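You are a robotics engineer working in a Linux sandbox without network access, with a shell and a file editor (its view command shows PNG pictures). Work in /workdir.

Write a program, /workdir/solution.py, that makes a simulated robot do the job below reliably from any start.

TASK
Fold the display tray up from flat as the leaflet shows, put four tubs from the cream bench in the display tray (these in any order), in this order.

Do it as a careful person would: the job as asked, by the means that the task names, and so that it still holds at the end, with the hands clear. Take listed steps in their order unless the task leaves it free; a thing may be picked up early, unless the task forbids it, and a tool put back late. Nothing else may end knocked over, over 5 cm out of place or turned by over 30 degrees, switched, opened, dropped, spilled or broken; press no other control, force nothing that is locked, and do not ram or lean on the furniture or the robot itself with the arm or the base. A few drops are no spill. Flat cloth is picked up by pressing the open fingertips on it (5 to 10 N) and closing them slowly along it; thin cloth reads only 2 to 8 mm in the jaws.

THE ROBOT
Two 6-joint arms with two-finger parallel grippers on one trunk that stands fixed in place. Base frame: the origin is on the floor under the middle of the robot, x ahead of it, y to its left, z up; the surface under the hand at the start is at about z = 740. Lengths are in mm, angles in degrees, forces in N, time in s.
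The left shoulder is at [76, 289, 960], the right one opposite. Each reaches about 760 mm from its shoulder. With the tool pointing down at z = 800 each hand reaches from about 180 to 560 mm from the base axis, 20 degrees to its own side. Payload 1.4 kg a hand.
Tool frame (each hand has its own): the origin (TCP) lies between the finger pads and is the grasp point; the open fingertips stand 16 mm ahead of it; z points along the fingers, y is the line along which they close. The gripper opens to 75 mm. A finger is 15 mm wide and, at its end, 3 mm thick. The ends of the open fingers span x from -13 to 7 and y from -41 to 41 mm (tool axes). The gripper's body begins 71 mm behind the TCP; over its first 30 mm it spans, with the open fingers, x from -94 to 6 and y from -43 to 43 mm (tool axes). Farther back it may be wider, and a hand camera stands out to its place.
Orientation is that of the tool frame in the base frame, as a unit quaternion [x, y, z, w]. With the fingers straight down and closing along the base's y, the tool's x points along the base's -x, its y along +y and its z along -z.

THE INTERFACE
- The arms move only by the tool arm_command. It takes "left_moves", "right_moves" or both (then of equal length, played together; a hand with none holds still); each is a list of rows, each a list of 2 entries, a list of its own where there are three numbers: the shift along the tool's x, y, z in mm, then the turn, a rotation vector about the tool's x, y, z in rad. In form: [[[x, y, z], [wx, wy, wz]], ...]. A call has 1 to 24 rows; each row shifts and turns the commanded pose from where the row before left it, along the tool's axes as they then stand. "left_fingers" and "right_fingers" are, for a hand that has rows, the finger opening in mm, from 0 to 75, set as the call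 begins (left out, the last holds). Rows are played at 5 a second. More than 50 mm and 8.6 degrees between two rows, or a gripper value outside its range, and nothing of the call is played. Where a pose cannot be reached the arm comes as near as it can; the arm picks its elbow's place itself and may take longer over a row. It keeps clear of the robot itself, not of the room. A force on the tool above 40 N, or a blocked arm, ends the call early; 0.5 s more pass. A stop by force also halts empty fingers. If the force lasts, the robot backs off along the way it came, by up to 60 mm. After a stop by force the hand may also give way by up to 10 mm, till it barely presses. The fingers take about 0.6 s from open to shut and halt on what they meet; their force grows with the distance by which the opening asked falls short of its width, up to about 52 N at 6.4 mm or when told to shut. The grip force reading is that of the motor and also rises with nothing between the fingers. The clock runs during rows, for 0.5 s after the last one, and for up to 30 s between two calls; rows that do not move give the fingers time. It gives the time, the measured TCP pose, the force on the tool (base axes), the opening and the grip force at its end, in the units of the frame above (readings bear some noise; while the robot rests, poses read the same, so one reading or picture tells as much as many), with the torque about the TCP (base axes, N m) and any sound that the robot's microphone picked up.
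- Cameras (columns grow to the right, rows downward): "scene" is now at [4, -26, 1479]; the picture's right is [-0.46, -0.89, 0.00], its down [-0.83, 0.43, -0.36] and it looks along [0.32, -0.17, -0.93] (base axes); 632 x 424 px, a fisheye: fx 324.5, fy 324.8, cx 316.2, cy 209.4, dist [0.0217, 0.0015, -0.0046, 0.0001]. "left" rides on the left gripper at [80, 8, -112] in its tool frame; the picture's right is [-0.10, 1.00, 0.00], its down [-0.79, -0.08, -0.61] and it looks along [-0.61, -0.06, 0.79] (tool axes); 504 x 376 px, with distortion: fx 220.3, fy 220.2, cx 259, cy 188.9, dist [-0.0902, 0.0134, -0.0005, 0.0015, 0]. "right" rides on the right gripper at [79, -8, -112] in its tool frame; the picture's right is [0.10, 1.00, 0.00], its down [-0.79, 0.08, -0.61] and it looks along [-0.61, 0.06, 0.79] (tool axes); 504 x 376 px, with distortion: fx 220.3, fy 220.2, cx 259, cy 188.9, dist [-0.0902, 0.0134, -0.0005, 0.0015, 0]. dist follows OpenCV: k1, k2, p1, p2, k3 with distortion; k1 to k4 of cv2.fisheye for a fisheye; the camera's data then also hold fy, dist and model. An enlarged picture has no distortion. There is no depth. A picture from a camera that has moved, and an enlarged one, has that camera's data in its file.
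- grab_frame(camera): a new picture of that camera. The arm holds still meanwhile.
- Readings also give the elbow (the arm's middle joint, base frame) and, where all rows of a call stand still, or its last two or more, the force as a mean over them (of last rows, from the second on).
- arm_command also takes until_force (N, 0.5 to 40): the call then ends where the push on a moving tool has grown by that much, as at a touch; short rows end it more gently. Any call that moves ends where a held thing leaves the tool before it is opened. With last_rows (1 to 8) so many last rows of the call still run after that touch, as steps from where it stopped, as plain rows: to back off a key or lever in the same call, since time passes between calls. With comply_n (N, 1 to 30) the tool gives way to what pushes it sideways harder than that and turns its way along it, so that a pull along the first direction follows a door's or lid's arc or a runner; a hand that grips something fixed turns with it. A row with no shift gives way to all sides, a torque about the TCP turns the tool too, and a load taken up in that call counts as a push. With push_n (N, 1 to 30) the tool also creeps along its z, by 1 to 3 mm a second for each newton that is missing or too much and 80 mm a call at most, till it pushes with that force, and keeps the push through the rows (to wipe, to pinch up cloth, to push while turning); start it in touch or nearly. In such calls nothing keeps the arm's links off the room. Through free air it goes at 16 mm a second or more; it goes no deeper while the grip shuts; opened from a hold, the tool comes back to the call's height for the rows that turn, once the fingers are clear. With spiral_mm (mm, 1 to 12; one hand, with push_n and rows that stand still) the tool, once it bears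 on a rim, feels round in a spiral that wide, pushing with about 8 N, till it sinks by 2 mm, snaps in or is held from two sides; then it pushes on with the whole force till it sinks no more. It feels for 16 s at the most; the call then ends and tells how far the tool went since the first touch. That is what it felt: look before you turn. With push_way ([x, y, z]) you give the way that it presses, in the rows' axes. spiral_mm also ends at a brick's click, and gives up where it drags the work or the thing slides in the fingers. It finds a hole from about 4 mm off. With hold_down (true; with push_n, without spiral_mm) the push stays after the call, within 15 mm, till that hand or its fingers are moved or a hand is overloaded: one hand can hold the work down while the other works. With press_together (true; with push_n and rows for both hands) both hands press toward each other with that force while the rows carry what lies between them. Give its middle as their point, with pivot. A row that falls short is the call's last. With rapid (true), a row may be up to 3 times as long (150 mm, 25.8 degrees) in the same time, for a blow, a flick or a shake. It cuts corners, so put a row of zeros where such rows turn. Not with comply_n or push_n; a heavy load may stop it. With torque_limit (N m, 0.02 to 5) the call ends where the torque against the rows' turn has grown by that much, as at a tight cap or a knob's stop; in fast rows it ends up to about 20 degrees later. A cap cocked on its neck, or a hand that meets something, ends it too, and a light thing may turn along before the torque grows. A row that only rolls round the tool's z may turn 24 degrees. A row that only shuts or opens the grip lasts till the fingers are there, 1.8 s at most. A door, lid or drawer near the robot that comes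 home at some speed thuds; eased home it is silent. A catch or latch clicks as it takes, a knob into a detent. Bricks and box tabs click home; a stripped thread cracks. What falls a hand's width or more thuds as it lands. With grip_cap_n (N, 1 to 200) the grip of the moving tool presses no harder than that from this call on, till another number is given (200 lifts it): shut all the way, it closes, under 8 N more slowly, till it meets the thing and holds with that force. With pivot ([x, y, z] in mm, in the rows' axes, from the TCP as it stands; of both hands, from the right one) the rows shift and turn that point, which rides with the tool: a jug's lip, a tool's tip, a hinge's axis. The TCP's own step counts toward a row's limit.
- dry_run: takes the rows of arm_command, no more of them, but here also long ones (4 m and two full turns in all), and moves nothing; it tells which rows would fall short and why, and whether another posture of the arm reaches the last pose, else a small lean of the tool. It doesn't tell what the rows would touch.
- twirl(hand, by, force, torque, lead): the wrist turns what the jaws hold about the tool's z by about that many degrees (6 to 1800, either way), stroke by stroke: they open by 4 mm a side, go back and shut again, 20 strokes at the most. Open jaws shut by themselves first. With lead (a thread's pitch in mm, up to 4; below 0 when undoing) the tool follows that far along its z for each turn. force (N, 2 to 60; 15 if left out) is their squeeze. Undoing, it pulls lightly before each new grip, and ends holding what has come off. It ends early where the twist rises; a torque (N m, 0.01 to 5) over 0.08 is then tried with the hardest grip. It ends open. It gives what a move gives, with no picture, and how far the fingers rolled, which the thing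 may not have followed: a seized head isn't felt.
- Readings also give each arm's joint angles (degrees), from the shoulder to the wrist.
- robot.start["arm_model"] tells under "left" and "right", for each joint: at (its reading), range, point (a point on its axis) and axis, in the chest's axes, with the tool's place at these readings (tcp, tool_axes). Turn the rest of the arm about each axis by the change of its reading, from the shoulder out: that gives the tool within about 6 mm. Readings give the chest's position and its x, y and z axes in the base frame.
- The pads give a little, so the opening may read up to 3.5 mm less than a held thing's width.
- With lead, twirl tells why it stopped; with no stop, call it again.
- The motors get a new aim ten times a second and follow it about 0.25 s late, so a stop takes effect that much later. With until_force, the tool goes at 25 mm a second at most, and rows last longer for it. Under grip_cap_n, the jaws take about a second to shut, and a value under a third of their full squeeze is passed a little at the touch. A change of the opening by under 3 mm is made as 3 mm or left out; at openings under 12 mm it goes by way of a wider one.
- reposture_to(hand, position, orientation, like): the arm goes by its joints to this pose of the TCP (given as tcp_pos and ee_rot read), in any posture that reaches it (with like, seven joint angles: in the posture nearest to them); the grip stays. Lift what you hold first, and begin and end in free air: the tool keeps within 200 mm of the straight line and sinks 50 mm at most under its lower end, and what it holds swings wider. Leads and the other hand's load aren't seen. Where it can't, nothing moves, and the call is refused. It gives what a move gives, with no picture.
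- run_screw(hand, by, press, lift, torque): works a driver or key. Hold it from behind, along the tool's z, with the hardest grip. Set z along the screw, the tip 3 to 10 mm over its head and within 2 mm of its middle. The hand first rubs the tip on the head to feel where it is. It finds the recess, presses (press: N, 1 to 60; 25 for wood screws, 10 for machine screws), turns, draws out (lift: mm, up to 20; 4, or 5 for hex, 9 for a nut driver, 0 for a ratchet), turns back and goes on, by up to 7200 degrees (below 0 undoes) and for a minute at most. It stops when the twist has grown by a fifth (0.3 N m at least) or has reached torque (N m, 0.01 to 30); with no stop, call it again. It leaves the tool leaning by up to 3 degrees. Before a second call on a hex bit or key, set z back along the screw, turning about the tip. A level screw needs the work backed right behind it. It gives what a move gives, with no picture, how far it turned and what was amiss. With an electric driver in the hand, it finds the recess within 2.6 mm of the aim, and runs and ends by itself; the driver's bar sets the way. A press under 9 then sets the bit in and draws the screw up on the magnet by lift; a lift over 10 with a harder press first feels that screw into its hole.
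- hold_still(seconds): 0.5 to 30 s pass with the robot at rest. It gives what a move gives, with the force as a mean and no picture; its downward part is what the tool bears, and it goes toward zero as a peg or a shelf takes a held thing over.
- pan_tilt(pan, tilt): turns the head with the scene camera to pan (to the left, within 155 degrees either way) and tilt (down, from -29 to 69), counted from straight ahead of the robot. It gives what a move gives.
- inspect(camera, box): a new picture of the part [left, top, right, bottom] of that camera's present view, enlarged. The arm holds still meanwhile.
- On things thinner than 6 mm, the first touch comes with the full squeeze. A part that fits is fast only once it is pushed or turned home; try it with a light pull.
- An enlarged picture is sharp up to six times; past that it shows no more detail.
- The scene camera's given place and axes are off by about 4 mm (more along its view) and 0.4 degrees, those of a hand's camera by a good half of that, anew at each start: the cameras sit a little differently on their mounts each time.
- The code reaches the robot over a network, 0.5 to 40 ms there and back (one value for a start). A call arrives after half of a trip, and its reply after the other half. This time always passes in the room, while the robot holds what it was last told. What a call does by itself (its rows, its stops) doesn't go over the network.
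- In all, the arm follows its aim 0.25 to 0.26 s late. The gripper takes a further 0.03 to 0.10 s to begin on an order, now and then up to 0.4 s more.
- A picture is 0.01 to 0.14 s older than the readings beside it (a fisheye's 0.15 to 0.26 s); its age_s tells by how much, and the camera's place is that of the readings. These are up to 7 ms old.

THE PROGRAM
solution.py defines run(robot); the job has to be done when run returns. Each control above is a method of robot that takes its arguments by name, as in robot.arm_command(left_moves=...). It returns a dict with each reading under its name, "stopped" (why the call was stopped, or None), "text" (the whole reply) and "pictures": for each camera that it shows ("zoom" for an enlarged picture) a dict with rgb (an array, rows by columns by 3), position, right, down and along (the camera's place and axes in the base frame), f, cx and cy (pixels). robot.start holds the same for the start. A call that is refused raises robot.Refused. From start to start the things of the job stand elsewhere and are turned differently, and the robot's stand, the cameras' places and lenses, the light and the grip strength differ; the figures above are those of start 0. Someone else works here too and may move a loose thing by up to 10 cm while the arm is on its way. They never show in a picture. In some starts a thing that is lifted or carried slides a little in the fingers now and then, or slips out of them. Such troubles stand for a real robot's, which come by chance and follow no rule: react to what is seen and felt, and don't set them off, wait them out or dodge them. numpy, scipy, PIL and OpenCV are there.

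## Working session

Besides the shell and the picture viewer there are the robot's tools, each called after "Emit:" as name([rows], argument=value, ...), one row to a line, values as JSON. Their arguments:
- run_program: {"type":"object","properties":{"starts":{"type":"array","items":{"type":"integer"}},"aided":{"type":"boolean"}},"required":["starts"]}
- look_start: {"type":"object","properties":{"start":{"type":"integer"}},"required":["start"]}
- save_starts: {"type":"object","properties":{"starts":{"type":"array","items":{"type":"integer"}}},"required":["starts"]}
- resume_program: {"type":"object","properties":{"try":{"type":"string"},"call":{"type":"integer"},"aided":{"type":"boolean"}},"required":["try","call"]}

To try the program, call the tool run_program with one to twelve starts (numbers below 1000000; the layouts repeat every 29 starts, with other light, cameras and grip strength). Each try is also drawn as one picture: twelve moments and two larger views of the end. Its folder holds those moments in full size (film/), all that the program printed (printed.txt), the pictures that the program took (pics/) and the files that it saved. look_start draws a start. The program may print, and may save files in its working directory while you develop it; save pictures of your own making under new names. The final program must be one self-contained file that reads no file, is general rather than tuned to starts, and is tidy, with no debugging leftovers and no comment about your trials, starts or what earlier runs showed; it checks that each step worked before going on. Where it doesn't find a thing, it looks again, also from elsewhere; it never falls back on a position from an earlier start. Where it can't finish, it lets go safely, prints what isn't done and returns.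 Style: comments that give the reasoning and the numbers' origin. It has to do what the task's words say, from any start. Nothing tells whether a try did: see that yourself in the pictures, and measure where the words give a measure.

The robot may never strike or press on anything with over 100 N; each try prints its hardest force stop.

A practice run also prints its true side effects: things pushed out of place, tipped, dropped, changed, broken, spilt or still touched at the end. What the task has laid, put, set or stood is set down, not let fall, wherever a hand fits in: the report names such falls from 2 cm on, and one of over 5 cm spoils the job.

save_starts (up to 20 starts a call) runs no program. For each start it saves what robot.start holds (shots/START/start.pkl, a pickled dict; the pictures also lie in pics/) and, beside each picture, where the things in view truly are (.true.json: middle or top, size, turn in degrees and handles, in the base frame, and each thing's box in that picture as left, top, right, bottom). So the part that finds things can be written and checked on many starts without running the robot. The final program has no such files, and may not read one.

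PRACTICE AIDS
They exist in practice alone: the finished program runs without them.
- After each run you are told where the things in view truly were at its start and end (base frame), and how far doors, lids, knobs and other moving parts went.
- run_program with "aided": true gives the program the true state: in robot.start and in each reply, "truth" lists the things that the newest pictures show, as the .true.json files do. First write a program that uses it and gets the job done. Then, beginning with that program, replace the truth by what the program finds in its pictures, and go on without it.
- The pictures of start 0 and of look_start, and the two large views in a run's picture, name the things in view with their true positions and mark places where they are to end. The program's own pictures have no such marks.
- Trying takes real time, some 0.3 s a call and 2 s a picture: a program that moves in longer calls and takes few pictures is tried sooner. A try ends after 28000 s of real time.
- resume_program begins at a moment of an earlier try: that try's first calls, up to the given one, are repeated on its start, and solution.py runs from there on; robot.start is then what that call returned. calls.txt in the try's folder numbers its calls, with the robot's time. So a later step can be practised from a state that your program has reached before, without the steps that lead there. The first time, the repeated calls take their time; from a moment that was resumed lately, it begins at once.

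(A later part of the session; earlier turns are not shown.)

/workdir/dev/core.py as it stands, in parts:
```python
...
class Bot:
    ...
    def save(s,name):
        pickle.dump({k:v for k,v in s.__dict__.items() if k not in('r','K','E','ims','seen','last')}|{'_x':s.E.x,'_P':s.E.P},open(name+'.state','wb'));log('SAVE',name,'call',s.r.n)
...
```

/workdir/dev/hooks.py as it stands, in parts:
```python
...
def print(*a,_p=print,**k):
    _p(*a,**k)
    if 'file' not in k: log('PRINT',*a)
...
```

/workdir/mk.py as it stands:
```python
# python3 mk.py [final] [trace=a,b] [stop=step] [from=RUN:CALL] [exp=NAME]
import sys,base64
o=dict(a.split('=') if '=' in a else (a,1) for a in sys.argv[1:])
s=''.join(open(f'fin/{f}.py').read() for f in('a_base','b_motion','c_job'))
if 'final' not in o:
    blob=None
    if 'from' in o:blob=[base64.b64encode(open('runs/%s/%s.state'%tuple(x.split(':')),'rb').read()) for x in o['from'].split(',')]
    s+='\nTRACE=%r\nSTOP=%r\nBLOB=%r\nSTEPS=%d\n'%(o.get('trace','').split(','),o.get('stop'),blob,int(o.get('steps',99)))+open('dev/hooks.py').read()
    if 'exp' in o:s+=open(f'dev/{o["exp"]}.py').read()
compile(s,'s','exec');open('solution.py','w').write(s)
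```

```bash
cd /workdir && sed -n 1,422p fin/c_job.py
```

```text
# ---------------------------------------------------------------- looking

class Lookout:
    """Finds the tray and the tubs, and keeps the belief in step with the pictures."""

    # Head pan and tilt, and where the left hand waits (the right one mirrors it). The first
    # view shows the whole bench past the arms; the others uncover what those hid.
    VIEWS = [((0, 60), (230, 430, 980)), ((25, 55), (90, 540, 1010)), ((-25, 55), (330, 150, 1000))]
    SLOT = 36.0  # a tub this far off both axes has 23 mm to the next and 18 mm to the walls

    def __init__(self, robot, hands, belief):
        self.robot, self.hands, self.belief = robot, hands, belief
        self.gaze = self.scene = self.bench = None
        self.tubs, self.filled, self.free = [], [], []

    def picture(self, camera):
        return self.robot.grab_frame(camera=camera)["pictures"][camera]

    def enlarged(self, camera, pic, point, half):
        """The square, half mm each way, round a point in that camera's present picture."""
        height, width = pic["rgb"].shape[:2]
        size = np.clip(half * pic["f"] / norm(point - pic["position"]), 20, height / 2 - 1)
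        middle = np.clip(project(pic, point), size, [width - size, height - size])
        box = [int(v) for v in (*(middle - size), *(middle + size))]
        return self.robot.inspect(camera=camera, box=box)["pictures"]["zoom"]

    def close_up(self, point, half):
        return self.enlarged("scene", self.scene, point, half)

    def from_hand(self, hand):
        """Pictures lag the readings, so the hand first stands still for a row."""
        self.hands.play({hand: [self.hands.meant[hand]]})
        return self.picture(hand)

    def refit_tray(self, hand):
        if not (self.belief.see_tray(self.from_hand(hand), hand, self.hands.reading(hand))
                or self.belief.see_tray(self.tray_close_up())):
            raise Interrupted("the tray is not where it was")

    def confirm_tray(self, hand):
        """Refines the tray's pose from close by, and notices if it has been moved."""
        self.belief.set_pose(self.belief.centre, self.belief.yaw, 3)
        self.refit_tray(hand)

    def tray_astray(self, pic):
        """An arm may hide card, but it cannot make any show outside the tray's outline."""
        view = TopView(self.belief.corrected(pic))
        known = cv2.dilate(view.cover(panel_bodies(self.belief.tray)), disc(1))
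        known |= cv2.dilate((orangeness(view.rgb) > 0.5).astype("u1"), disc(3))  # the tubs' labels
        near = (norm(view.places - self.belief.centre) < 220) & (self.bench.leaflet > 0)
        astray = (view.teal & near & (known == 0)).sum()
        return astray > 25  # cells: a strip 4 mm wide along half a wall

    def tray_close_up(self):
        return self.close_up(on_bench(self.belief.centre), 235)

    def tubs_from(self, hand, around):
        pic = self.from_hand(hand)
        return find_tubs(self.belief.corrected(pic, hand, self.hands.reading(hand)), around, 130)

    def angle_of(self, name, hand, lowest, highest):
        """The angle of a wall or an ear, by the head's camera or else the hand's; None if unseen."""
        angles = np.arange(lowest, highest, 1.0)
        middle = panel_bodies(self.belief.tray)[list(PANELS).index(name)].mean(0)
        seen = self.belief.measure_hinge(self.belief.corrected(self.close_up(middle, 110)), name, angles)
        if not seen:
            pic = self.belief.corrected(self.from_hand(hand), hand, self.hands.reading(hand))
            seen = self.belief.measure_hinge(pic, name, angles)
        return self.belief.hinge(*name) if seen else None

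    def park(self, place=VIEWS[0][1]):
        self.hands.swing({hand: Aim(np.multiply(place, [1.0, SIDE[hand], 1]), DOWN) for hand in HANDS})

    def survey(self, begun, firm):
        """Looks for the tray and all four tubs, from one view after another till they are seen.

        Begun are the long walls and ends that have been worked on, and firm those that are up."""
        self.tubs, self.filled, tray_seen = [], [], False
        complete = {("outer", -1), ("outer", 1)} <= firm
        for gaze, place in self.VIEWS:
            self.park(place)
            if gaze != self.gaze:
                self.gaze = gaze
                self.robot.pan_tilt(pan=gaze[0], tilt=gaze[1])
                self.robot.hold_still(seconds=0.5)
            self.scene = self.picture("scene")
            if tray_seen:
                self.locate_tubs(complete)
            elif self.locate_tray(begun, firm, least=0.3 if complete else 0.45):
                tray_seen = True
                self.locate_tubs(complete)
                if complete:
                    self.look_into_tray()
            if len(self.tubs) + len(self.filled) >= 4:
                return
        if not tray_seen:
            raise Interrupted("the tray is nowhere to be seen")

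    def locate_tray(self, begun, firm, least):
        """Tries three accounts of the picture in turn: the tray is where and as it was left,
        it has been moved, or a part that was up has come down."""
        belief = self.belief
        view, before = TopView(belief.corrected(self.scene)), (belief.x, belief.P)
        accounts = [(False, begun - firm), (True, begun - firm), (True, begun)]
        for search, doubted in accounts if self.bench else accounts[2:]:
            belief.x, belief.P = (a.copy() for a in before)
            if search and not belief.search_tray(view):
                break
            belief.set_pose(belief.centre, belief.yaw, 12 if search else 6)
            for part in sorted(doubted):
                belief.classify(view, part)
            if belief.see_classified_tray(self.tray_close_up(), least):
                self.bench = self.bench or BenchMap(view, view.cover(panel_bodies(belief.tray)))
                if (search and doubted == begun) or not self.tray_astray(self.scene):
                    return True
        belief.x, belief.P = before
        return False

    def locate_tubs(self, complete):
        for tub in find_tubs(self.belief.corrected(self.scene), (450, 0), 600):
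            new = all(norm(tub - other) > TUB_RADIUS for other in self.tubs)
            if new and not (complete and self.in_tray(tub)) and self.bench.to_edge(tub[None])[0] > -20:
                self.tubs.append(tub)

    def views_into_tray(self):
        """The head's camera, and then each hand's, which see it in other light."""
        centre = self.belief.centre
        yield self.belief.corrected(self.close_up(on_bench(centre, 60), 130))
        for hand in HANDS:
            # From 120 mm short of the tray's middle, the fingers hide nothing of its inside.
            self.hands.swing({hand: Aim(on_bench(centre - (120, 0), 200), DOWN)}, fingers={hand: 75})
            pic = self.belief.corrected(self.from_hand(hand), hand, self.hands.reading(hand))
            self.park()
            yield pic

    def look_into_tray(self):
        """A slot counts as free only if all the orange in the tray is accounted for."""
        centre, turn = self.belief.centre, rot_z(self.belief.yaw)[:2, :2]
        slots = centre + grid((0, 0), self.SLOT, 2 * self.SLOT) @ turn.T
        mouth = on_bench(centre + grid((0, 0), 72, 3) @ turn.T, WALL)
        for pic in self.views_into_tray():
            lids = [lid for lid in find_lids(pic, centre) if self.in_tray(lid)]
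            # 40 points are 360 square mm, a sixth of what the least visible tub shows.
            clear = stray_orange(pic, mouth, lids + self.tubs) < 40
            if clear:
                break
        # A tub 15 mm off its slot is in the next one's way, and so counts as still to be placed.
        for lid in lids:
            (self.filled if len(lids) == 4 or norm(slots - lid).min() < 15 else self.tubs).append(lid)
        self.free = [slot for slot in slots if clear and all(norm(slot - lid) > 15 for lid in self.filled)]

    def in_tray(self, place):
        return np.abs((place - self.belief.centre) @ rot_z(self.belief.yaw)[:2, :2]).max() < WALL_CREASE

    def other_than(self, tub):
        return [other for other in self.tubs + self.filled if other is not tub]

    def free_on_bench(self, places, tubs):
        """Where a tub has room to stand, and the open fingers (41 mm each way) room to take it.

        Nearer than 245 mm ahead, the robot's own stand is in the hands' way."""
        free = (self.bench.to_edge(places) > 45) & (self.bench.to_leaflet(places) > 70) & (places[:, 0] > 245)
        return free & np.all([norm(places - tub) > 100 for tub in tubs], axis=0)

    def calibrate(self):
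        """Each hand looks at the flat blank from four poses that spread its joints widely."""
        hands, belief = self.hands, self.belief
        looks = [((-70, 60, 160), 0, 0, 0), ((-30, 90, 125), -70, -20, 0),
                 ((-100, 60, 115), -50, 0, -25), ((0, 30, 125), 45, -20, -10)]
        for hand in HANDS:
            sign, good, tips_seen = SIDE[hand], 0, False
            for shift, yaw, sideways, forward in looks:
                p = on_bench(belief.centre) + np.multiply(shift, [1, sign, 1])
                R = rot_x(sideways * sign) @ rot_y(forward) @ rot_z(yaw * sign) @ DOWN
                easy = np.array([360, 200 * sign, p[2]])  # the middle of the hand's reach
                aims = (Aim(p + (easy - p) * u, R) for u in np.linspace(0, 1, 21))
                aim = next((aim for aim in aims if hands.reaches(hand, [aim], 4)), None)
                if aim is None:
                    continue
                hands.swing({hand: aim}, fingers={hand: 75})
                pic, reading = self.from_hand(hand), hands.reading(hand)
                if not tips_seen:
                    tips = self.enlarged(hand, pic, reading[0] + reading[1] @ [6, 0, TIP], 54)
                    tips_seen = belief.see_fingertips(tips, hand, reading, hands.opening(hand))
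                good += belief.see_tray(pic, hand, reading) > 0
            if good < 3:
                raise Interrupted(f"the {hand} hand did not see the blank where it was")
            hands.swing({hand: Aim(np.array([340, 260 * sign, BENCH + 200]), DOWN)})


# ---------------------------------------------------------------- moving the tubs

class Porter:
    """Carries a tub from one place to another, upright and clear of what is in between."""

    GRIP = 66.0    # the fingertips are then 30 mm down the tub and still above the tray's walls
    HOVER = 135.0  # the open fingertips clear the lids by 39 mm
    SLIDE = 28.0   # as far as a tub can slide down in the fingers without leaving them
    TOUCH = 12     # more than the joints' friction adds to the force on a straight way down
    SQUEEZE = 12   # holds so light a thing well; from about 16 N on its card wall keeps a dent

    def __init__(self, hands, lookout, belief):
        self.hands, self.lookout, self.belief = hands, lookout, belief
        self.failed = []  # hand, place and orientation of each grasp or release that went wrong

    @contextmanager
    def attempt(self, hand, place, R):
        """Stays on record unless it succeeds, so that the next one is made in another way."""
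        self.failed.append((hand, place, R))
        yield
        self.failed.pop()

    def failures_at(self, place):
        return [(hand, R) for hand, where, R in self.failed if norm(where - place) < 30]

    @staticmethod
    def nearness_to_stand(hand, p, R):
        """The robot keeps the TCP and the hand's camera up to 40 mm off its stand, which it takes
        to reach 190 mm ahead and 835 mm up. This is how far either comes into that margin."""
        points = np.array([p, p + R @ MOUNT_PLACE[hand]])
        return max(40 - norm(np.maximum(points[:, ::2] - (190, 835), 0)).min(), 0)

    def grasp_at(self, hand, place, lean, others):
        """The cost and orientation of the best grasp here that has this lean, or None."""
        out = place - self.hands.arms[hand].turret
        failed = [R for by, R in self.failures_at(place) if by == hand]
        options = []
        for turn in range(-60, 61, 10):
            R = rot_z(heading(out) + turn) @ rot_y(-lean) @ DOWN
            if any(degrees_between(R, other) < 25 for other in failed):
                continue
            # Corners of the open fingers at the height of the lids.
            corners = [place + (R @ [x, y, 0])[:2] for x in (6, -25) for y in (-42, 42)]
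            gap = min([norm(corners - other).min() - TUB_RADIUS for other in others] + [25])
            cramped = 25 - gap + self.nearness_to_stand(hand, on_bench(place, self.GRIP), R)
            options.append((0.1 * abs(turn) + 3 * cramped, R))
        for cost, R in sorted(options, key=lambda option: option[0]):
            # 10 mm either way allow for what the close look may still correct.
            aims = [Aim(on_bench(place + unit(out) * shift, height), R) for shift, height
                    in ((10, self.HOVER), (10, self.GRIP), (-10, self.GRIP))]
            if self.hands.reaches(hand, aims):
                return cost, R
        return None

    def walls(self):
        """The corners of whatever card stands up."""
        tray = np.vstack(panel_bodies(self.belief.tray))
        return tray[tray[:, 2] > BENCH + 8, :2]

    def route(self, tub, goal, R, R1, others, offset):
        """Aims along the straight way, high enough that even a tub that slides catches nothing."""
        shares = np.linspace(0, 1, int(norm(goal - tub) / 25) + 2)
        places = tub + np.outer(shares, goal - tub)
        heights, walls = np.full(len(places), 20.0), self.walls()
        if len(walls):
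            heights[norm(places[:, None] - walls).min(1) < 45] = WALL + CARD + self.SLIDE
            heights[norm(places - self.belief.centre) < WALL_CREASE] = WALL + CARD + self.SLIDE
        for other in others:
            # Over the tray only the tub passes the lids; on the bench the fingers do as well.
            heights[norm(places - other) < np.where(heights > WALL, 62, 84)] = TUB_HEIGHT + CARD + self.SLIDE
        heights = maximum_filter1d(heights, 3)
        turns = [rot_z(heading((R1 @ R.T)[:, 0]) * u) for u in shares]
        return [Aim(on_bench(place, height) + turn @ offset, turn @ R)
                for place, height, turn in zip(places, heights, turns)]

    def camera_clear(self, hand, route, others):
        """Whether the hand's camera, 35 mm in radius, misses the tubs and walls by 20 mm."""
        cameras = np.array([aim.p + aim.R @ MOUNT_PLACE[hand] for aim in route])[:, :2]
        if len(self.walls()) and norm(cameras - self.belief.centre).min() < 175:
            return False
        return all(norm(cameras - other).min() > 80 for other in others)

    def plan(self, hand, tub, goal, others):
        """The most upright grasp that reaches all the way.

        Past a lean of 40 degrees the camera comes down among the tubs, and past 55 to the bench."""
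        distance = norm([tub, goal] - self.hands.arms[hand].turret)
        if distance.max() > 700:  # beyond any grasp
            return None
        plans = []
        for lean in range(0, 56 if distance[0] > 600 else 41, 5):
            start = self.grasp_at(hand, tub, lean, others)
            end = start and self.grasp_at(hand, goal, lean, others)
            route = end and self.route(tub, goal, start[1], end[1], others, UP * self.GRIP)
            if route and self.hands.reaches(hand, route) and (
                    lean <= 40 or self.camera_clear(hand, route, others)):
                plans.append((lean + start[0] + end[0], start[1], end[1]))
                if start[0] + end[0] < 10:
                    break
        return min(plans, key=lambda plan: plan[0])[1:] if plans else None

    def carry(self, wishes):
        """Of the tubs and their goals, in the order wished, serves the first that a hand can.

        Where none can in one go, a tub is stood at a stop from which a new grasp gets it there.
        A carry that has gone wrong comes last, and is repeated as it was only for want of another."""
        if not wishes:
            raise Interrupted("no free place is seen for a tub")
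        wishes = sorted(wishes, key=lambda wish: sum(len(self.failures_at(place)) for place in wish))
        for tub, goal in wishes:
            if hand := self.hand_for(tub, tub, goal):
                return self.transfer(hand, tub, goal)
        # The tray is filled only once it is folded, so its floor is the last choice for a stop.
        first = wishes[0][0]
        for stop in sorted(self.stops(), key=lambda stop: (self.lookout.in_tray(stop), norm(stop - first))):
            for tub, goal in wishes[:12]:
                hand = self.hand_for(tub, tub, stop)
                if hand and self.hand_for(tub, stop, goal):
                    return self.transfer(hand, tub, stop)
        if not self.failed:
            raise Interrupted("no hand can carry a tub there")
        self.failed.clear()
        return self.carry(wishes)

    def hand_for(self, tub, start, goal):
        others = self.lookout.other_than(tub)
        if any(norm(goal - other) < 2 * TUB_RADIUS + 6 for other in others):
            return None
        nearest = sorted(HANDS, key=lambda hand: norm(start - self.hands.arms[hand].turret))
        return next((hand for hand in nearest if self.plan(hand, start, goal, others)), None)

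    def stops(self):
        """The free places, on the bench or the flat card, that suit both hands best."""
        places, tray = grid((400, 0), 360, 40), np.vstack(panel_bodies(self.belief.tray))
        free = self.lookout.free_on_bench(places, self.lookout.tubs)
        if len(self.walls()):
            free &= norm(places[:, None] - tray[:, :2]).min(1) > 90
        else:  # well on the card or well off it
            free &= [self.lookout.in_tray(place) or norm(place - tray[:, :2]).min() > 50 for place in places]
        reach = np.array([norm(places[free] - arm.turret) for arm in self.hands.arms.values()])
        return places[free][np.argsort(np.abs(reach - 420).max(0))[:30]]

    def foot(self, place):
        return on_bench(place, CARD if self.lookout.in_tray(place) else 0)

    def transfer(self, hand, tub, goal):
        others = self.lookout.other_than(tub)
        tub, R, R1 = self.approach(hand, tub, goal, others)
        with self.attempt(hand, tub, R):
            offset = self.pick(hand, tub, R)
        try:
            with self.attempt(hand, tub, R), self.attempt(hand, goal, R1):
                self.hands.move({hand: self.route(tub, goal, R, R1, others, offset)}, step=30)
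            if self.lookout.in_tray(goal) and self.lookout.tray_astray(self.lookout.picture("scene")):
                raise Interrupted("the tray has been moved")
            with self.attempt(hand, goal, R1):
                self.put_down(hand, self.foot(goal) + R1 @ R.T @ offset, R1)
        except Interrupted:
            if self.holds_tub(hand):
                self.take_back(hand, self.foot(tub) + offset, R)
            raise

    def approach(self, hand, tub, goal, others):
        """Hovers over the tub and looks, and follows it if it has been moved meanwhile."""
        for _ in range(4):
            plan = self.plan(hand, tub, goal, others)
            if plan is None:
                break
            with self.attempt(hand, tub, plan[0]):
                self.hands.swing({hand: Aim(on_bench(tub, self.HOVER), plan[0])}, fingers={hand: 75})
            seen = [place for place in self.lookout.tubs_from(hand, tub)
                    if all(norm(place - other) > TUB_RADIUS for other in others)]
            if not seen:
                break
            expected, tub = tub, min(seen, key=lambda place: norm(place - tub))
            if norm(tub - expected) < 10:
                return (tub, *plan)
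        raise Interrupted("the tub is not where it was")

    def holds_tub(self, hand):
        return abs(self.hands.opening(hand) - (2 * TUB_RADIUS - 2)) < 6  # the pads give by 2 mm

    def lower(self, hand, aim):
        """Goes down to the aim or to a touch, and returns how far above the aim that has ended.

        Friction can feign a touch, so one that comes well short of the aim is tried again."""
        for _ in range(2):
            with suppress(Touched):
                self.hands.move({hand: aim}, step=15, until_force=self.TOUCH)
            short = self.hands.pose(hand)[0][2] - aim.p[2]
            if short < 6:
                break
        return short

    def pick(self, hand, tub, R):
        """Returns where the TCP is from the middle of the tub's foot."""
        hands = self.hands
        if self.lower(hand, Aim(on_bench(tub, self.GRIP), R)) > 10:
            raise Interrupted("the fingers have met something on their way down")
        hands.grip(hand, 0, force=self.SQUEEZE, rows=3)
        if not self.holds_tub(hand):
            raise Interrupted("the fingers missed the tub")
        offset = hands.pose(hand)[0] - self.foot(tub)
        return offset - R[:, 1] * (offset @ R[:, 1])  # the fingers have centred it between them

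    def put_down(self, hand, p, R):
        """Lets go only with the tub pressed lightly on what it is to stand on."""
        hands = self.hands
        # A tub that has slid in the fingers lands a little early, but one on a wall 48 mm early.
        if self.lower(hand, Aim(p, R, -4 * UP, (0, 0, 0))) > self.SLIDE:
            raise Interrupted("the tub has met something on its way down")
        if not self.holds_tub(hand):
            raise Interrupted("the tub has slipped out")
        hands.grip(hand, 60, rows=2)
        hands.move({hand: Aim(on_bench(p[:2], self.HOVER), R)}, step=20)

    def take_back(self, hand, p, R):
        """Returns a tub to where it came from, over everything else if the arm reaches so high."""
        def over(p, R):
            heights = self.GRIP + np.arange(TUB_HEIGHT + self.SLIDE, 20, -10)
            aims = [Aim(on_bench(p[:2], height), R) for height in heights]
            return next((aim for aim in aims if self.hands.reaches(hand, [aim])), aims[-1])

        self.hands.move({hand: over(*self.hands.pose(hand))}, step=20)
        self.hands.swing({hand: over(p, R)})
        self.put_down(hand, p, R)


# ---------------------------------------------------------------- working the card
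```

```bash
cd /workdir && python3 - <<'E'
from PIL import Image
d='runs/104_start50009/pics/'
ims=[Image.open(d+f).convert('RGB') for f in('394_left.png','402_scene.png','403_zoom.png','404_zoom.png','407_left.png','410_left.png')]
print([i.size for i in ims])
W=Image.new('RGB',(1500,900))
for k,i in enumerate(ims):
    if k==1:i=i.crop((200,130,400,280)).resize((500,375),Image.LANCZOS)
    i.thumbnail((500,450));W.paste(i,(k%3*500,k//3*450))
W.save('v.png')
E
sed -n 420,470p fin/a_base.py; grep -n "def \|^class " fin/a_base.py | sed -n '40,200p'; cat dev/hooks.py
```

```text
[(504, 376), (632, 424), (632, 632), (632, 632), (504, 376), (504, 376)]
        near = norm(places - places[fit.argmax()]) < 42
        lids.append(places[near & (fit > fit.max() - 0.05)].mean(0))
        fit[near] = 0
    return lids


def stray_orange(pic, points, tubs):
    """How many of these points show orange that does not belong to one of these upright tubs."""
    known = np.zeros(pic["rgb"].shape[:2], "u1")
    rim = (TUB_RADIUS + 7) * np.array([toward(angle)[::2] for angle in range(0, 360, 20)])
    for tub in tubs:
        fill_hull(known, project(pic, np.vstack([on_bench(tub + rim, z) for z in (0, TUB_HEIGHT + CARD)])))
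    pixels = project(pic, points)
    return ((sample(orangeness(pic["rgb"]), pixels) > 0.5) & (sample(known, pixels, order=0) == 0)).sum()


# ---------------------------------------------------------------- the blank

# The tray's frame has X along the long walls, Y across them, and its origin under the base's
# middle. Sizes are those of the blank's outline and creases as the cameras show them.
CARD = 3.0
WALL_CREASE, EAR_CREASE, END_CREASE = 81.5, 85.0, 88.3
WALL = 48.0    # height of every wall
FLAP = 100.7   # outer wall, top strip and inner wall together
Panel = namedtuple("Panel", "parent pivot axis outline")


def lay_out_panels():
    def box(x0, x1, y0, y1):
        return [(x0, -y0), (x1, -y1), (x1, y1), (x0, y0)]

    panels = {"base": Panel(None, None, None, box(-END_CREASE, END_CREASE, *[WALL_CREASE] * 2))}
    wall = [(-85.3, WALL_CREASE), (85.3, WALL_CREASE), (85.3, 129.5), (-85.3, 129.5)]
    ear = [(85, 84), (158, 84), (162.2, 88), (162.2, 112), (137, 124.2), (85, 127.6)]
    for sy in (-1, 1):
        panels["wall", sy] = Panel("base", (0, WALL_CREASE * sy, CARD / 2), (sy, 0, 0),
                                   np.multiply(wall, (1, sy)))
        for sx in (-1, 1):
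            panels["ear", sy, sx] = Panel(("wall", sy), (EAR_CREASE * sx, 0, CARD / 2), (0, -sx, 0),
                                          np.multiply(ear, (sx, sy)))
    for sx in (-1, 1):
        parent = "base"
        for name, *size in (("outer", END_CREASE, 136.3, 82.8, 82.8),
                            ("top", 136.3, 143.1, 78.6, 78.6), ("inner", 143.1, 189, 78.6, 76.1)):
            panels[name, sx] = Panel(parent, (size[0] * sx, 0, CARD / 2), (0, -sx, 0),
                                     np.multiply(box(*size), (sx, 1)))
            parent = (name, sx)
    return panels


def outline_samples(outline):
306:def fill_hull(mask, pixels):
310:def disc(radius):
314:class BenchMap:
317:    def __init__(self, view, blank):
348:    def depth(self, mask):
351:    def to_edge(self, xy):
354:    def to_leaflet(self, xy):
363:def tub_rings(pic, orange, places):
370:    def ring(radius, height, angles):
379:def tub_fit(pic, orange, places, margin):
390:def find_tubs(pic, centre, half):
410:def find_lids(pic, centre):
426:def stray_orange(pic, points, tubs):
447:def lay_out_panels():
448:    def box(x0, x1, y0, y1):
470:def outline_samples(outline):
489:def panel_frames(state):
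500:def panel_edges(state):
510:def panel_bodies(state):
514:def normals(pic, points, tangents):
521:def silhouette(pic, state):
542:def find_edges(red, teal, pixels, normal, reach, beyond):
548:    def along(image, offsets):
562:def cut_edge_fit(pic, teal, state, name):
577:def find_fingertips(pic, expected):
601:class Belief:
613:    def __init__(self, arms):
623:    def tray(self):
627:    def centre(self):
631:    def yaw(self):
634:    def hinge(self, *name):
637:    def reset(self, index, value, spread):
642:    def set_pose(self, centre, yaw, spread):
646:    def set_hinge(self, name, degrees, spread=3):
649:    def hand_map(self, hand, p, R):
658:    def true_pose(self, hand, p, R):
662:    def reading_for(self, hand, p, R):
670:    def feel_height(self, hand, believed, known):
674:    def camera_map(self, pic, hand=None, reading=None):
685:    def corrected(self, pic, hand=None, reading=None):
688:    def see_fingertips(self, pic, hand, reading, opening):
694:        def pixels(error):
713:    def see_tray(self, pic, hand=None, reading=None, least=0.35):
729:            def misfit(z):
753:    def see_classified_tray(self, pic, least):
768:    def search_tray(self, view):
786:    def classify(self, view, part):
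809:    def measure_hinge(self, pic, name, angles):


# ======== development hooks
import sys as _sys,pickle as _pk,time as _time,base64 as _b64,zlib as _zl
np.set_printoptions(precision=1,suppress=True,linewidth=200)
_LOG=open('log.txt','w')
def log(*a): print(*a,file=_LOG,flush=True)
def print(*a,_p=print,**k):
    _p(*a,**k)
    if 'file' not in k: log('PRINT',*a)
class Count:
    def __init__(s,r,n=0):s.r=r;s.start=r.start;s.n=n;s.Refused=r.Refused;s.truth=[];s.t=0
    def __getattr__(s,k):
        f=getattr(s.r,k)
        def g(**kw):
            s.n+=1;r=f(**kw);s.t=r.get('t',s.t)
            if r.get('pictures'):s.truth=r.get('truth',[])
            if k=='reposture_to':log('reposture',kw['hand'],np.array(r[kw['hand']+'_tcp_pos'])-kw['position'],r['stopped'])
            return r
        return g
def _caller():
    f=_sys._getframe(2)
    while f.f_code.co_name in('play','move','swing','grip','_play','from_hand','insist','shut','lower'):f=f.f_back
    return f.f_code.co_name
def _truth(tubs=False):
    T=JOB.hands.robot.truth;t=[t for t in T if t['name']=='display tray']
    s=' '.join('%s=%.0f'%(''.join(w[0] for w in t['name'][13:].split()),t['now']) for t in sorted(T,key=lambda t:t['name']) if abs(t.get('now',0))>1.6)
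    if t:s='(%.0f,%.0f,%.0f|%.0f%s) '%(*t[0]['centre'],wrap(t[0]['yaw'],180),' tilt %s'%t[0]['tilt'] if t[0]['tilt'] else '')+s
    if tubs:s+=' tubs '+' '.join('(%.0f,%.0f,%.0f%s)'%(*t['centre'],' T%s'%t['tilt'] if t['tilt'] else '') for t in T if t['name']=='tub')
    return s
_IMS=[]
def _snap(tag,cam='scene',P=None,half=130):
    L=JOB.lookout;b=JOB.belief
    if P is None:P=on_bench(b.centre,30)
    pic=L.close_up(P,half) if cam=='scene' else L.picture(cam)
    im=cv2.resize(pic['rgb'],(300,300),interpolation=cv2.INTER_AREA)[...,::-1].copy();cv2.putText(im,tag,(4,16),0,.5,(0,0,255),2);_IMS.append(im)
    k=(len(_IMS)-1)//20;I=_IMS[20*k:];I=I+[I[0]*0]*(-len(I)%5)
    cv2.imwrite('mont%d.png'%k,np.vstack([np.hstack(I[i:i+5]) for i in range(0,len(I),5)]))
    log('   SNAP',len(_IMS)-1,tag,_truth())
QUIET={'park','calibrate','refit_tray','tubs_from','angle_of'}
_count=Counter()
def _play(self,paths,*a,_old=Hands.play,**kw):
    name=_caller();_count[name]+=1
    try:_old(self,paths,*a,**kw)
    except Interrupted as e:
        log('!!',name,e,[l for l in self.reply['text'].split('\n') if 'reach' in l or 'left the' in l]);_line(self,paths,name);_snap('!!'+name);raise
    if name not in QUIET:_line(self,paths,name)
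    if name in TRACE:
        h=list(paths)[0];S=Side.facing(self.belief,h);_snap(name,P=S.point(60,0,30),half=110)
def _line(self,paths,name):
    for h in paths:
        S=Side.facing(self.belief,h);A=S.axes;p,R=self.reading(h);z=A.T@self.pose(h)[1][:,2]
        heard=[l for l in self.reply['text'].split('\n') if l.startswith('heard')]
        log('%4d %5.0f %-11s'%(self.robot.n,self.robot.t,name),h[0],S.place_of(self.pose(h)),'L',np.degrees(np.arcsin([-z[0],z[1]])).round().astype(int),'e',A.T@(p-self.meant[h][0]),'F',(A.T@self.reply[h+'_ft_force']).round().astype(int),'w',self.opening(h),self.reply[h+'_grip_force'],*heard)
Hands.play=_play
def _peek(f,*a,**k):
    v={}
    def prof(fr,ev,arg):
        if ev=='return' and fr.f_code is f.__code__:v.update(fr.f_locals)
        return prof
    _sys.settrace(lambda fr,ev,arg:prof if fr.f_code is f.__code__ else None)
    try:return f(*a,**k),v
    finally:_sys.settrace(None)
def _see(self,pic,hand=None,*a,_old=Belief.see_tray,**k):
    r,v=_peek(_old,self,pic,hand,*a,**k);self.quality=(v['found'],v['surprise']) if 'surprise' in v else (0,0)
    log('   see',hand or 'scene',bool(r),'q %.2f m %.0f'%self.quality,self.centre,'%.1f'%wrap(self.yaw,180),np.degrees(self.tray[3:]).round().astype(int) if self.tray[3:].max()>.01 else '','| T',_truth());return r
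Belief.see_tray=_see
def _tips(self,*a,_old=Belief.see_fingertips):
    r=_old(self,*a)
    if not r:log('   no tips',a[1])
    return r
Belief.see_fingertips=_tips
def _angle(self,name,*a,_old=Lookout.angle_of):
    r=_old(self,name,*a);log('   angle',name,r and round(r),'| T',_truth());return r
Lookout.angle_of=_angle
def _tubs(self,hand,around,_old=Lookout.tubs_from):
    r=_old(self,hand,around);log('   tubs',hand,around,'->',*r,'| T',_truth(True).split('tubs')[1]);return r
Lookout.tubs_from=_tubs
def _locate(self,complete,_old=Lookout.locate_tubs):
    _old(self,complete);log('   found',*self.tubs,'filled',len(self.filled),'| T',_truth(True).split('tubs')[1])
Lookout.locate_tubs=_locate
def _astray(self,pic,_old=Lookout.tray_astray):
    r,v=_peek(_old,self,pic);v['astray'] and log('   astray',v['astray'],r);return r
Lookout.tray_astray=_astray
def stray_orange(pic,points,tubs,_old=stray_orange):
    r=_old(pic,points,tubs)
    if len(points)>100 or not r:log('   stray',r,*tubs)
    return r
def _parts(j):return dict(job=j,belief=j.belief,hands=j.hands,lookout=j.lookout,folder=j.folder,porter=j.porter)
def _save(j,name):
    skip=('robot','belief','hands','lookout','folder','porter','arms','bench','scene','reply')
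    d={k:{a:v for a,v in o.__dict__.items() if a not in skip} for k,o in _parts(j).items()}
    d['reply']={k:v for k,v in j.hands.reply.items() if k not in('pictures','truth')};d['start']=j.hands.robot.model
    d['scene']={**j.lookout.scene,'rgb':np.zeros(j.lookout.scene['rgb'].shape,'u1')};B=j.lookout.bench;d['bench']=(B.edge.round().astype('i2'),B.leaflet.round().astype('i2'));d['n']=j.hands.robot.n
    open('%d.state'%d['n'],'wb').write(_zl.compress(_pk.dumps(d)))
def _next(self,_old=Job.next_step):
    _save(self,'');r=_old(self)
    log('STEP',self.hands.robot.n,'t %.0f'%self.hands.robot.t,'real %.0f'%(_time.time()-_T0),r[0] and r[0].__name__,*r[1:],'site',self.site)
    if r[0] and r[0].__name__==STOP or sum(self.tries.values())>=STEPS:raise SystemExit
    return r
Job.next_step=_next
def _init(self,robot,_old=Job.__init__):
    global JOB;JOB=self
    if not BLOB:robot.model={k:robot.start[k] for k in('arm_model','chest position')};return _old(self,robot)
    d=min((_pk.loads(_zl.decompress(_b64.b64decode(b))) for b in BLOB),key=lambda d:abs(d['reply']['t']-robot.start.get('t',0))+norm(np.subtract(d['reply']['left_joint angles'],robot.start.get('left_joint angles',0))));robot.model=d['start'];robot.start={**d['reply'],**d['start']};robot.n=d['n'];_old(self,robot)
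    for k,o in _parts(self).items():o.__dict__.update(d[k])
    L=self.lookout;L.scene=d['scene'];L.bench=B=BenchMap.__new__(BenchMap);B.edge,B.leaflet=(a.astype('f4') for a in d['bench']);B.view=TopView.__new__(TopView)
    self.hands.adrift=set(d['hands'].get('adrift',()));self.tries.clear();F=self.folder;F.begun=set(F.begun)|{('outer',e) for e in F.__dict__.pop('ends_begun',())}|{w for w in F.folded if w[0]=='wall'}
Job.__init__=_init
_run=run
def run(robot):
    global _T0;_T0=_time.time();robot=Count(robot)
    try:
        if 'experiment' in globals():experiment(Job(robot))
        else:_run(robot)
    except SystemExit:pass
    log('END t %.0f real %.0f'%(robot.t,_time.time()-_T0))
```

View /workdir/v.png

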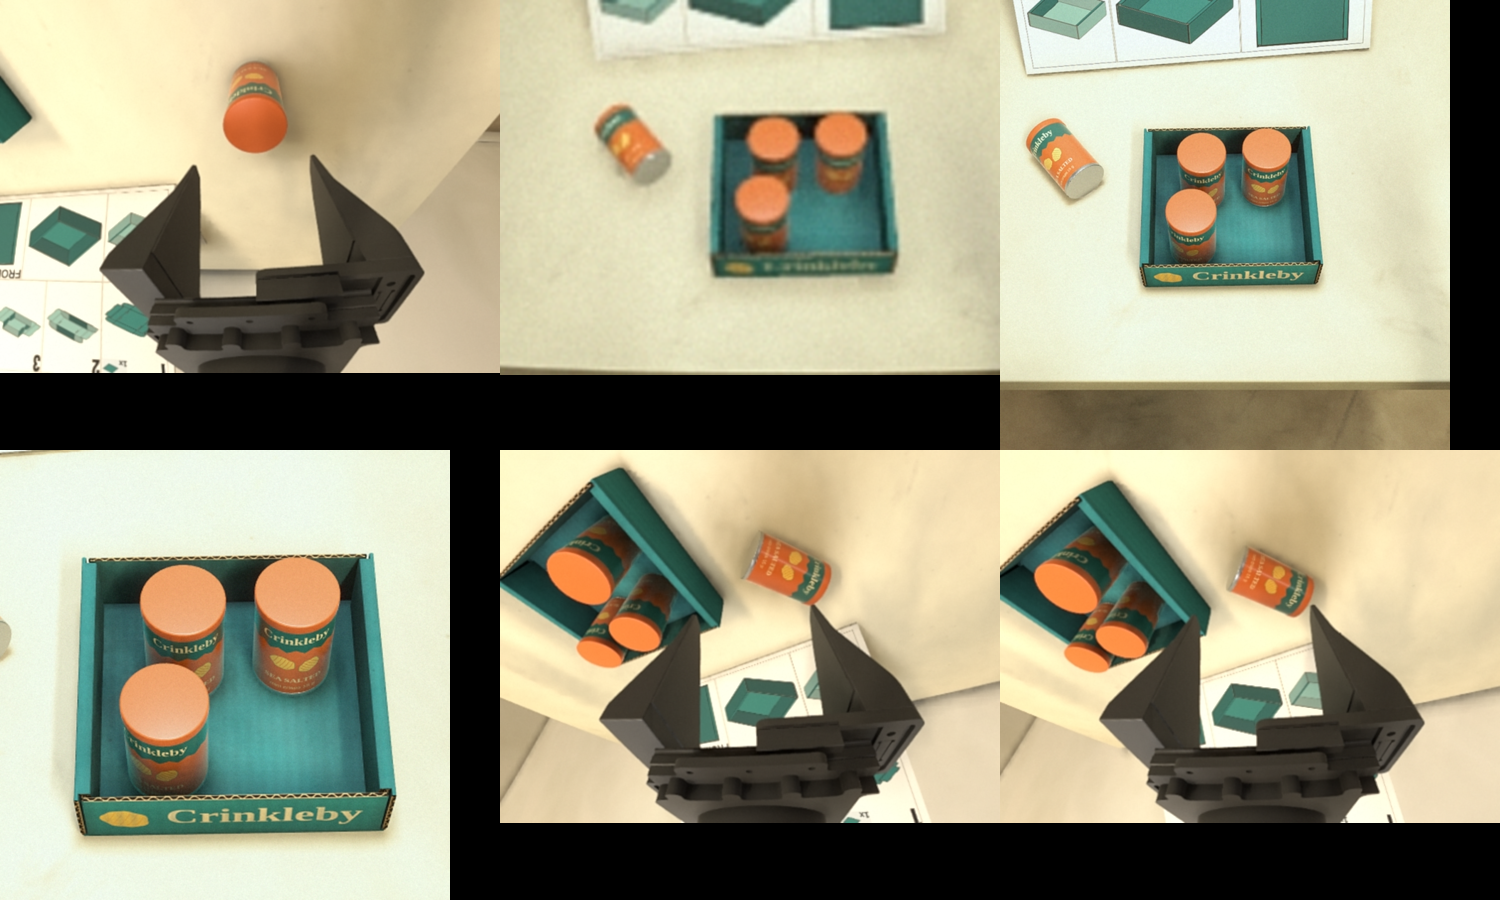

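```bash
cd /workdir && python3 mk.py
```

```text
(no output)
```

Emit:
run_program(starts=[50009,50012,50001], aided=true)

```text
start 50009: the program ran to its end; ended at 545 s after 345 calls; force stops 0; side effects: none; picture: runs/105_start50009/film.png
truly, at the start (base frame, mm): display tray middle [453.0, 43.0, 741.0], turned 87.0 degrees; tub middle [577.0, 321.0, 780.0], turned -74.0 degrees; display tray inside top [449.0, 43.0, 743.0], turned 87.0 degrees; tub middle [313.0, -179.0, 780.0], turned -107.0 degrees; tub middle [364.0, -347.0, 780.0], turned -69.0 degrees; tub middle [377.0, 340.0, 780.0], turned -93.0 degrees; display tray left back ear middle [342.0, -73.0, 741.0], turned to 0.0 degrees (shut 90.0, open 0.0); display tray left inner wall middle [444.0, -123.0, 741.0], turned to 0.0 degrees (shut 90.0, open 0.0); display tray left wall top middle [445.0, -96.0, 741.0], turned to 0.0 degrees (shut 90.0, open 0.0); display tray left outer wall middle [447.0, -69.0, 741.0], turned to 0.0 degrees (shut 90.0, open 0.0); display tray back wall middle [347.0, 49.0, 741.0], turned to 0.0 degrees (shut 90.0, open 0.0); display tray left front ear middle [550.0, -84.0, 741.0], turned to 0.0 degrees (shut 90.0, open 0.0); display tray front wall middle [558.0, 38.0, 741.0], turned to 0.0 degrees (shut 90.0, open 0.0); display tray right back ear middle [355.0, 170.0, 741.0], turned to 0.0 degrees (shut 90.0, open 0.0); display tray right outer wall middle [458.0, 156.0, 741.0], turned to 0.0 degrees (shut 90.0, open 0.0); display tray right wall top middle [460.0, 183.0, 741.0], turned to 0.0 degrees (shut 90.0, open 0.0)
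truly, at the end (base frame, mm): display tray middle [445.0, -9.0, 741.0], turned 90.0 degrees; tub middle [474.0, 19.0, 783.0], turned -46.0 degrees; display tray inside top [441.0, -9.0, 743.0], turned 90.0 degrees; tub middle [406.0, -38.0, 783.0], turned -102.0 degrees; tub middle [479.0, -47.0, 783.0], turned -30.0 degrees; tub middle [406.0, 29.0, 783.0], turned -109.0 degrees; display tray left back ear middle [400.0, -94.0, 765.0], turned to 89.7 degrees (shut 90.0, open 0.0); display tray right back ear middle [400.0, 76.0, 765.0], turned to 89.7 degrees (shut 90.0, open 0.0); display tray left wall top middle [445.0, -95.0, 790.0], turned to 90.0 degrees (shut 90.0, open 0.0); display tray right wall top middle [445.0, 76.0, 789.0], turned to 92.5 degrees (shut 90.0, open 0.0); display tray left outer wall middle [445.0, -98.0, 766.0], turned to 89.4 degrees (shut 90.0, open 0.0); display tray right outer wall middle [445.0, 79.0, 766.0], turned to 89.4 degrees (shut 90.0, open 0.0)
truly, parts that move: display tray left back ear turns from 90 (shut) to 0 (open) degrees: 0 at the start, -77.4 to 162 on the way, 89.7 at the end; display tray left inner wall turns from 90 (shut) to 0 (open) degrees: 0 at the start, 0 to 113.1 on the way, 89.1 at the end; display tray left wall top turns from 90 (shut) to 0 (open) degrees: 0 at the start, -0.2 to 99.1 on the way, 90 at the end; display tray left outer wall turns from 90 (shut) to 0 (open) degrees: 0 at the start, -0.1 to 92.3 on the way, 89.4 at the end; display tray back wall turns from 90 (shut) to 0 (open) degrees: 0 at the start, -0.1 to 160.7 on the way, 89.3 at the end; display tray left front ear turns from 90 (shut) to 0 (open) degrees: 0 at the start, -78.1 to 160 on the way, 89.6 at the end; display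 tray front wall turns from 90 (shut) to 0 (open) degrees: 0 at the start, -0.1 to 161 on the way, 89.3 at the end; display tray right back ear turns from 90 (shut) to 0 (open) degrees: 0 at the start, -74.1 to 167.2 on the way, 89.7 at the end
Done: the tray is folded and locked, and the four tubs stand in it.

start 50012: the program ran to its end; ended at 583 s after 369 calls; force stops 0; side effects: none; picture: runs/105_start50012/film.png
truly, at the start (base frame, mm): display tray middle [449.0, 111.0, 741.0], turned -131.0 degrees; tub middle [423.0, -136.0, 780.0], turned -86.0 degrees; display tray inside top [452.0, 109.0, 743.0], turned -131.0 degrees; tub middle [281.0, 324.0, 780.0], turned -67.0 degrees; tub middle [293.0, -137.0, 780.0], turned -87.0 degrees; tub middle [502.0, 355.0, 780.0], turned -97.0 degrees; display tray left front ear middle [449.0, 272.0, 741.0], turned to 0.0 degrees (shut 90.0, open 0.0); display tray front wall middle [369.0, 180.0, 741.0], turned to 0.0 degrees (shut 90.0, open 0.0); display tray right inner wall middle [341.0, -15.0, 741.0], turned to 0.0 degrees (shut 90.0, open 0.0); display tray right wall top middle [358.0, 5.0, 741.0], turned to 0.0 degrees (shut 90.0, open 0.0); display tray right outer wall middle [376.0, 26.0, 741.0], turned to 0.0 degrees (shut 90.0, open 0.0); display tray right front ear middle [291.0, 87.0, 741.0], turned to 0.0 degrees (shut 90.0, open 0.0); display tray left outer wall middle [523.0, 197.0, 741.0], turned to 0.0 degrees (shut 90.0, open 0.0); display tray left wall top middle [540.0, 218.0, 741.0], turned to 0.0 degrees (shut 90.0, open 0.0); display tray left inner wall middle [558.0, 238.0, 741.0], turned to 0.0 degrees (shut 90.0, open 0.0); display tray right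 back ear middle [449.0, -49.0, 741.0], turned to 0.0 degrees (shut 90.0, open 0.0)
truly, at the end (base frame, mm): display tray middle [430.0, 47.0, 741.0], turned -88.0 degrees; tub middle [464.0, 9.0, 783.0], turned -77.0 degrees; display tray inside top [434.0, 48.0, 743.0], turned -88.0 degrees; tub middle [391.0, 80.0, 783.0], turned -66.0 degrees; tub middle [394.0, 11.0, 783.0], turned -104.0 degrees; tub middle [461.0, 76.0, 783.0], turned -98.0 degrees; display tray left front ear middle [382.0, 131.0, 765.0], turned to 89.7 degrees (shut 90.0, open 0.0); display tray left wall top middle [427.0, 133.0, 789.0], turned to 90.9 degrees (shut 90.0, open 0.0); display tray left outer wall middle [427.0, 136.0, 766.0], turned to 89.4 degrees (shut 90.0, open 0.0); display tray left inner wall middle [427.0, 129.0, 766.0], turned to 88.3 degrees (shut 90.0, open 0.0)
truly, parts that move: display tray left front ear turns from 90 (shut) to 0 (open) degrees: 0 at the start, -78.7 to 160.7 on the way, 89.7 at the end; display tray front wall turns from 90 (shut) to 0 (open) degrees: 0 at the start, -0.1 to 161.2 on the way, 89.3 at the end; display tray right inner wall turns from 90 (shut) to 0 (open) degrees: 0 at the start, 0 to 111.1 on the way, 86.9 at the end; display tray right wall top turns from 90 (shut) to 0 (open) degrees: 0 at the start, 0 to 99.6 on the way, 92.2 at the end; display tray right outer wall turns from 90 (shut) to 0 (open) degrees: 0 at the start, 0 to 93.2 on the way, 89.4 at the end; display tray right front ear turns from 90 (shut) to 0 (open) degrees: 0 at the start, -78.7 to 159 on the way, 89.7 at the end; display tray left outer wall turns from 90 (shut) to 0 (open) degrees: 0 at the start, 0 to 90.5 on the way, 89.4 at the end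; display tray left wall top turns from 90 (shut) to 0 (open) degrees: 0 at the start, 0 to 99.9 on the way, 90.9 at the end
Done: the tray is folded and locked, and the four tubs stand in it.

start 50001: the program ran to its end; ended at 726 s after 512 calls; force stops 0; side effects: none; picture: runs/105_start50001/film.png
truly, at the start (base frame, mm): display tray middle [507.0, -121.0, 741.0], turned 35.0 degrees; tub middle [538.0, 133.0, 780.0], turned -118.0 degrees; display tray inside top [504.0, -118.0, 743.0], turned 35.0 degrees; tub middle [652.0, 157.0, 780.0], turned -66.0 degrees; tub middle [528.0, -379.0, 780.0], turned -60.0 degrees; tub middle [403.0, -378.0, 780.0], turned -79.0 degrees; display tray left inner wall middle [371.0, -218.0, 741.0], turned to 0.0 degrees (shut 90.0, open 0.0); display tray left front ear middle [468.0, -277.0, 741.0], turned to 0.0 degrees (shut 90.0, open 0.0); display tray left wall top middle [393.0, -202.0, 741.0], turned to 0.0 degrees (shut 90.0, open 0.0); display tray left outer wall middle [415.0, -186.0, 741.0], turned to 0.0 degrees (shut 90.0, open 0.0)
truly, at the end (base frame, mm): display tray middle [517.0, -116.0, 741.0], turned 88.0 degrees; tub middle [532.0, -417.0, 764.0], turned -104.0 degrees; display tray inside top [513.0, -116.0, 743.0], turned 88.0 degrees; tub middle [567.0, -166.0, 783.0], turned -152.0 degrees; tub middle [546.0, -69.0, 783.0], turned -84.0 degrees; tub middle [495.0, -78.0, 767.0], turned 4.0 degrees; display tray back wall middle [435.0, -113.0, 766.0], turned to 89.4 degrees (shut 90.0, open 0.0); display tray left wall top middle [513.0, -201.0, 789.0], turned to 92.9 degrees (shut 90.0, open 0.0); display tray left inner wall middle [514.0, -197.0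, 766.0], turned to 86.3 degrees (shut 90.0, open 0.0); display tray left outer wall middle [513.0, -204.0, 766.0], turned to 89.4 degrees (shut 90.0, open 0.0); display tray right wall top middle [520.0, -31.0, 789.0], turned to 91.4 degrees (shut 90.0, open 0.0); display tray right inner wall middle [520.0, -35.0, 766.0], turned to 87.8 degrees (shut 90.0, open 0.0); display tray right outer wall middle [520.0, -27.0, 766.0], turned to 89.4 degrees (shut 90.0, open 0.0); display tray front wall middle [598.0, -119.0, 766.0], turned to 89.4 degrees (shut 90.0, open 0.0)
truly, parts that move: display tray left inner wall turns from 90 (shut) to 0 (open) degrees: 0 at the start, 0 to 110.1 on the way, 86.3 at the end; display tray left front ear turns from 90 (shut) to 0 (open) degrees: 0 at the start, -78.2 to 161.6 on the way, 89.6 at the end; display tray left wall top turns from 90 (shut) to 0 (open) degrees: 0 at the start, 0 to 99.1 on the way, 92.9 at the end; display tray left outer wall turns from 90 (shut) to 0 (open) degrees: 0 at the start, 0 to 92.3 on the way, 89.4 at the end; display tray left back ear turns from 90 (shut) to 0 (open) degrees: 0 at the start, -78.5 to 159.7 on the way, 89.7 at the end; display tray front wall turns from 90 (shut) to 0 (open) degrees: 0 at the start, -0.1 to 161 on the way, 89.4 at the end; display tray back wall turns from 90 (shut) to 0 (open) degrees: 0 at the start, -0.1 to 161.1 on the way, 89.4 at the end; display tray right outer wall turns from 90 (shut) to 0 (open) degrees: 0 at the start, 0 to 90.6 on the way, 89.4 at the end
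fold_end was interrupted: a pose is out of reach
stand_in_tray was interrupted: the tub has met something on its way down
survey was interrupted: the tray is nowhere to be seen
survey was interrupted: the tray is nowhere to be seen
survey was interrupted: the tray is nowhere to be seen
survey was interrupted: the tray is nowhere to be seen
survey was interrupted: the tray is nowhere to be seen
survey was interrupted: the tray is nowhere to be seen
Stopped, because survey did not succeed. Not done: 4 of the tubs.
```

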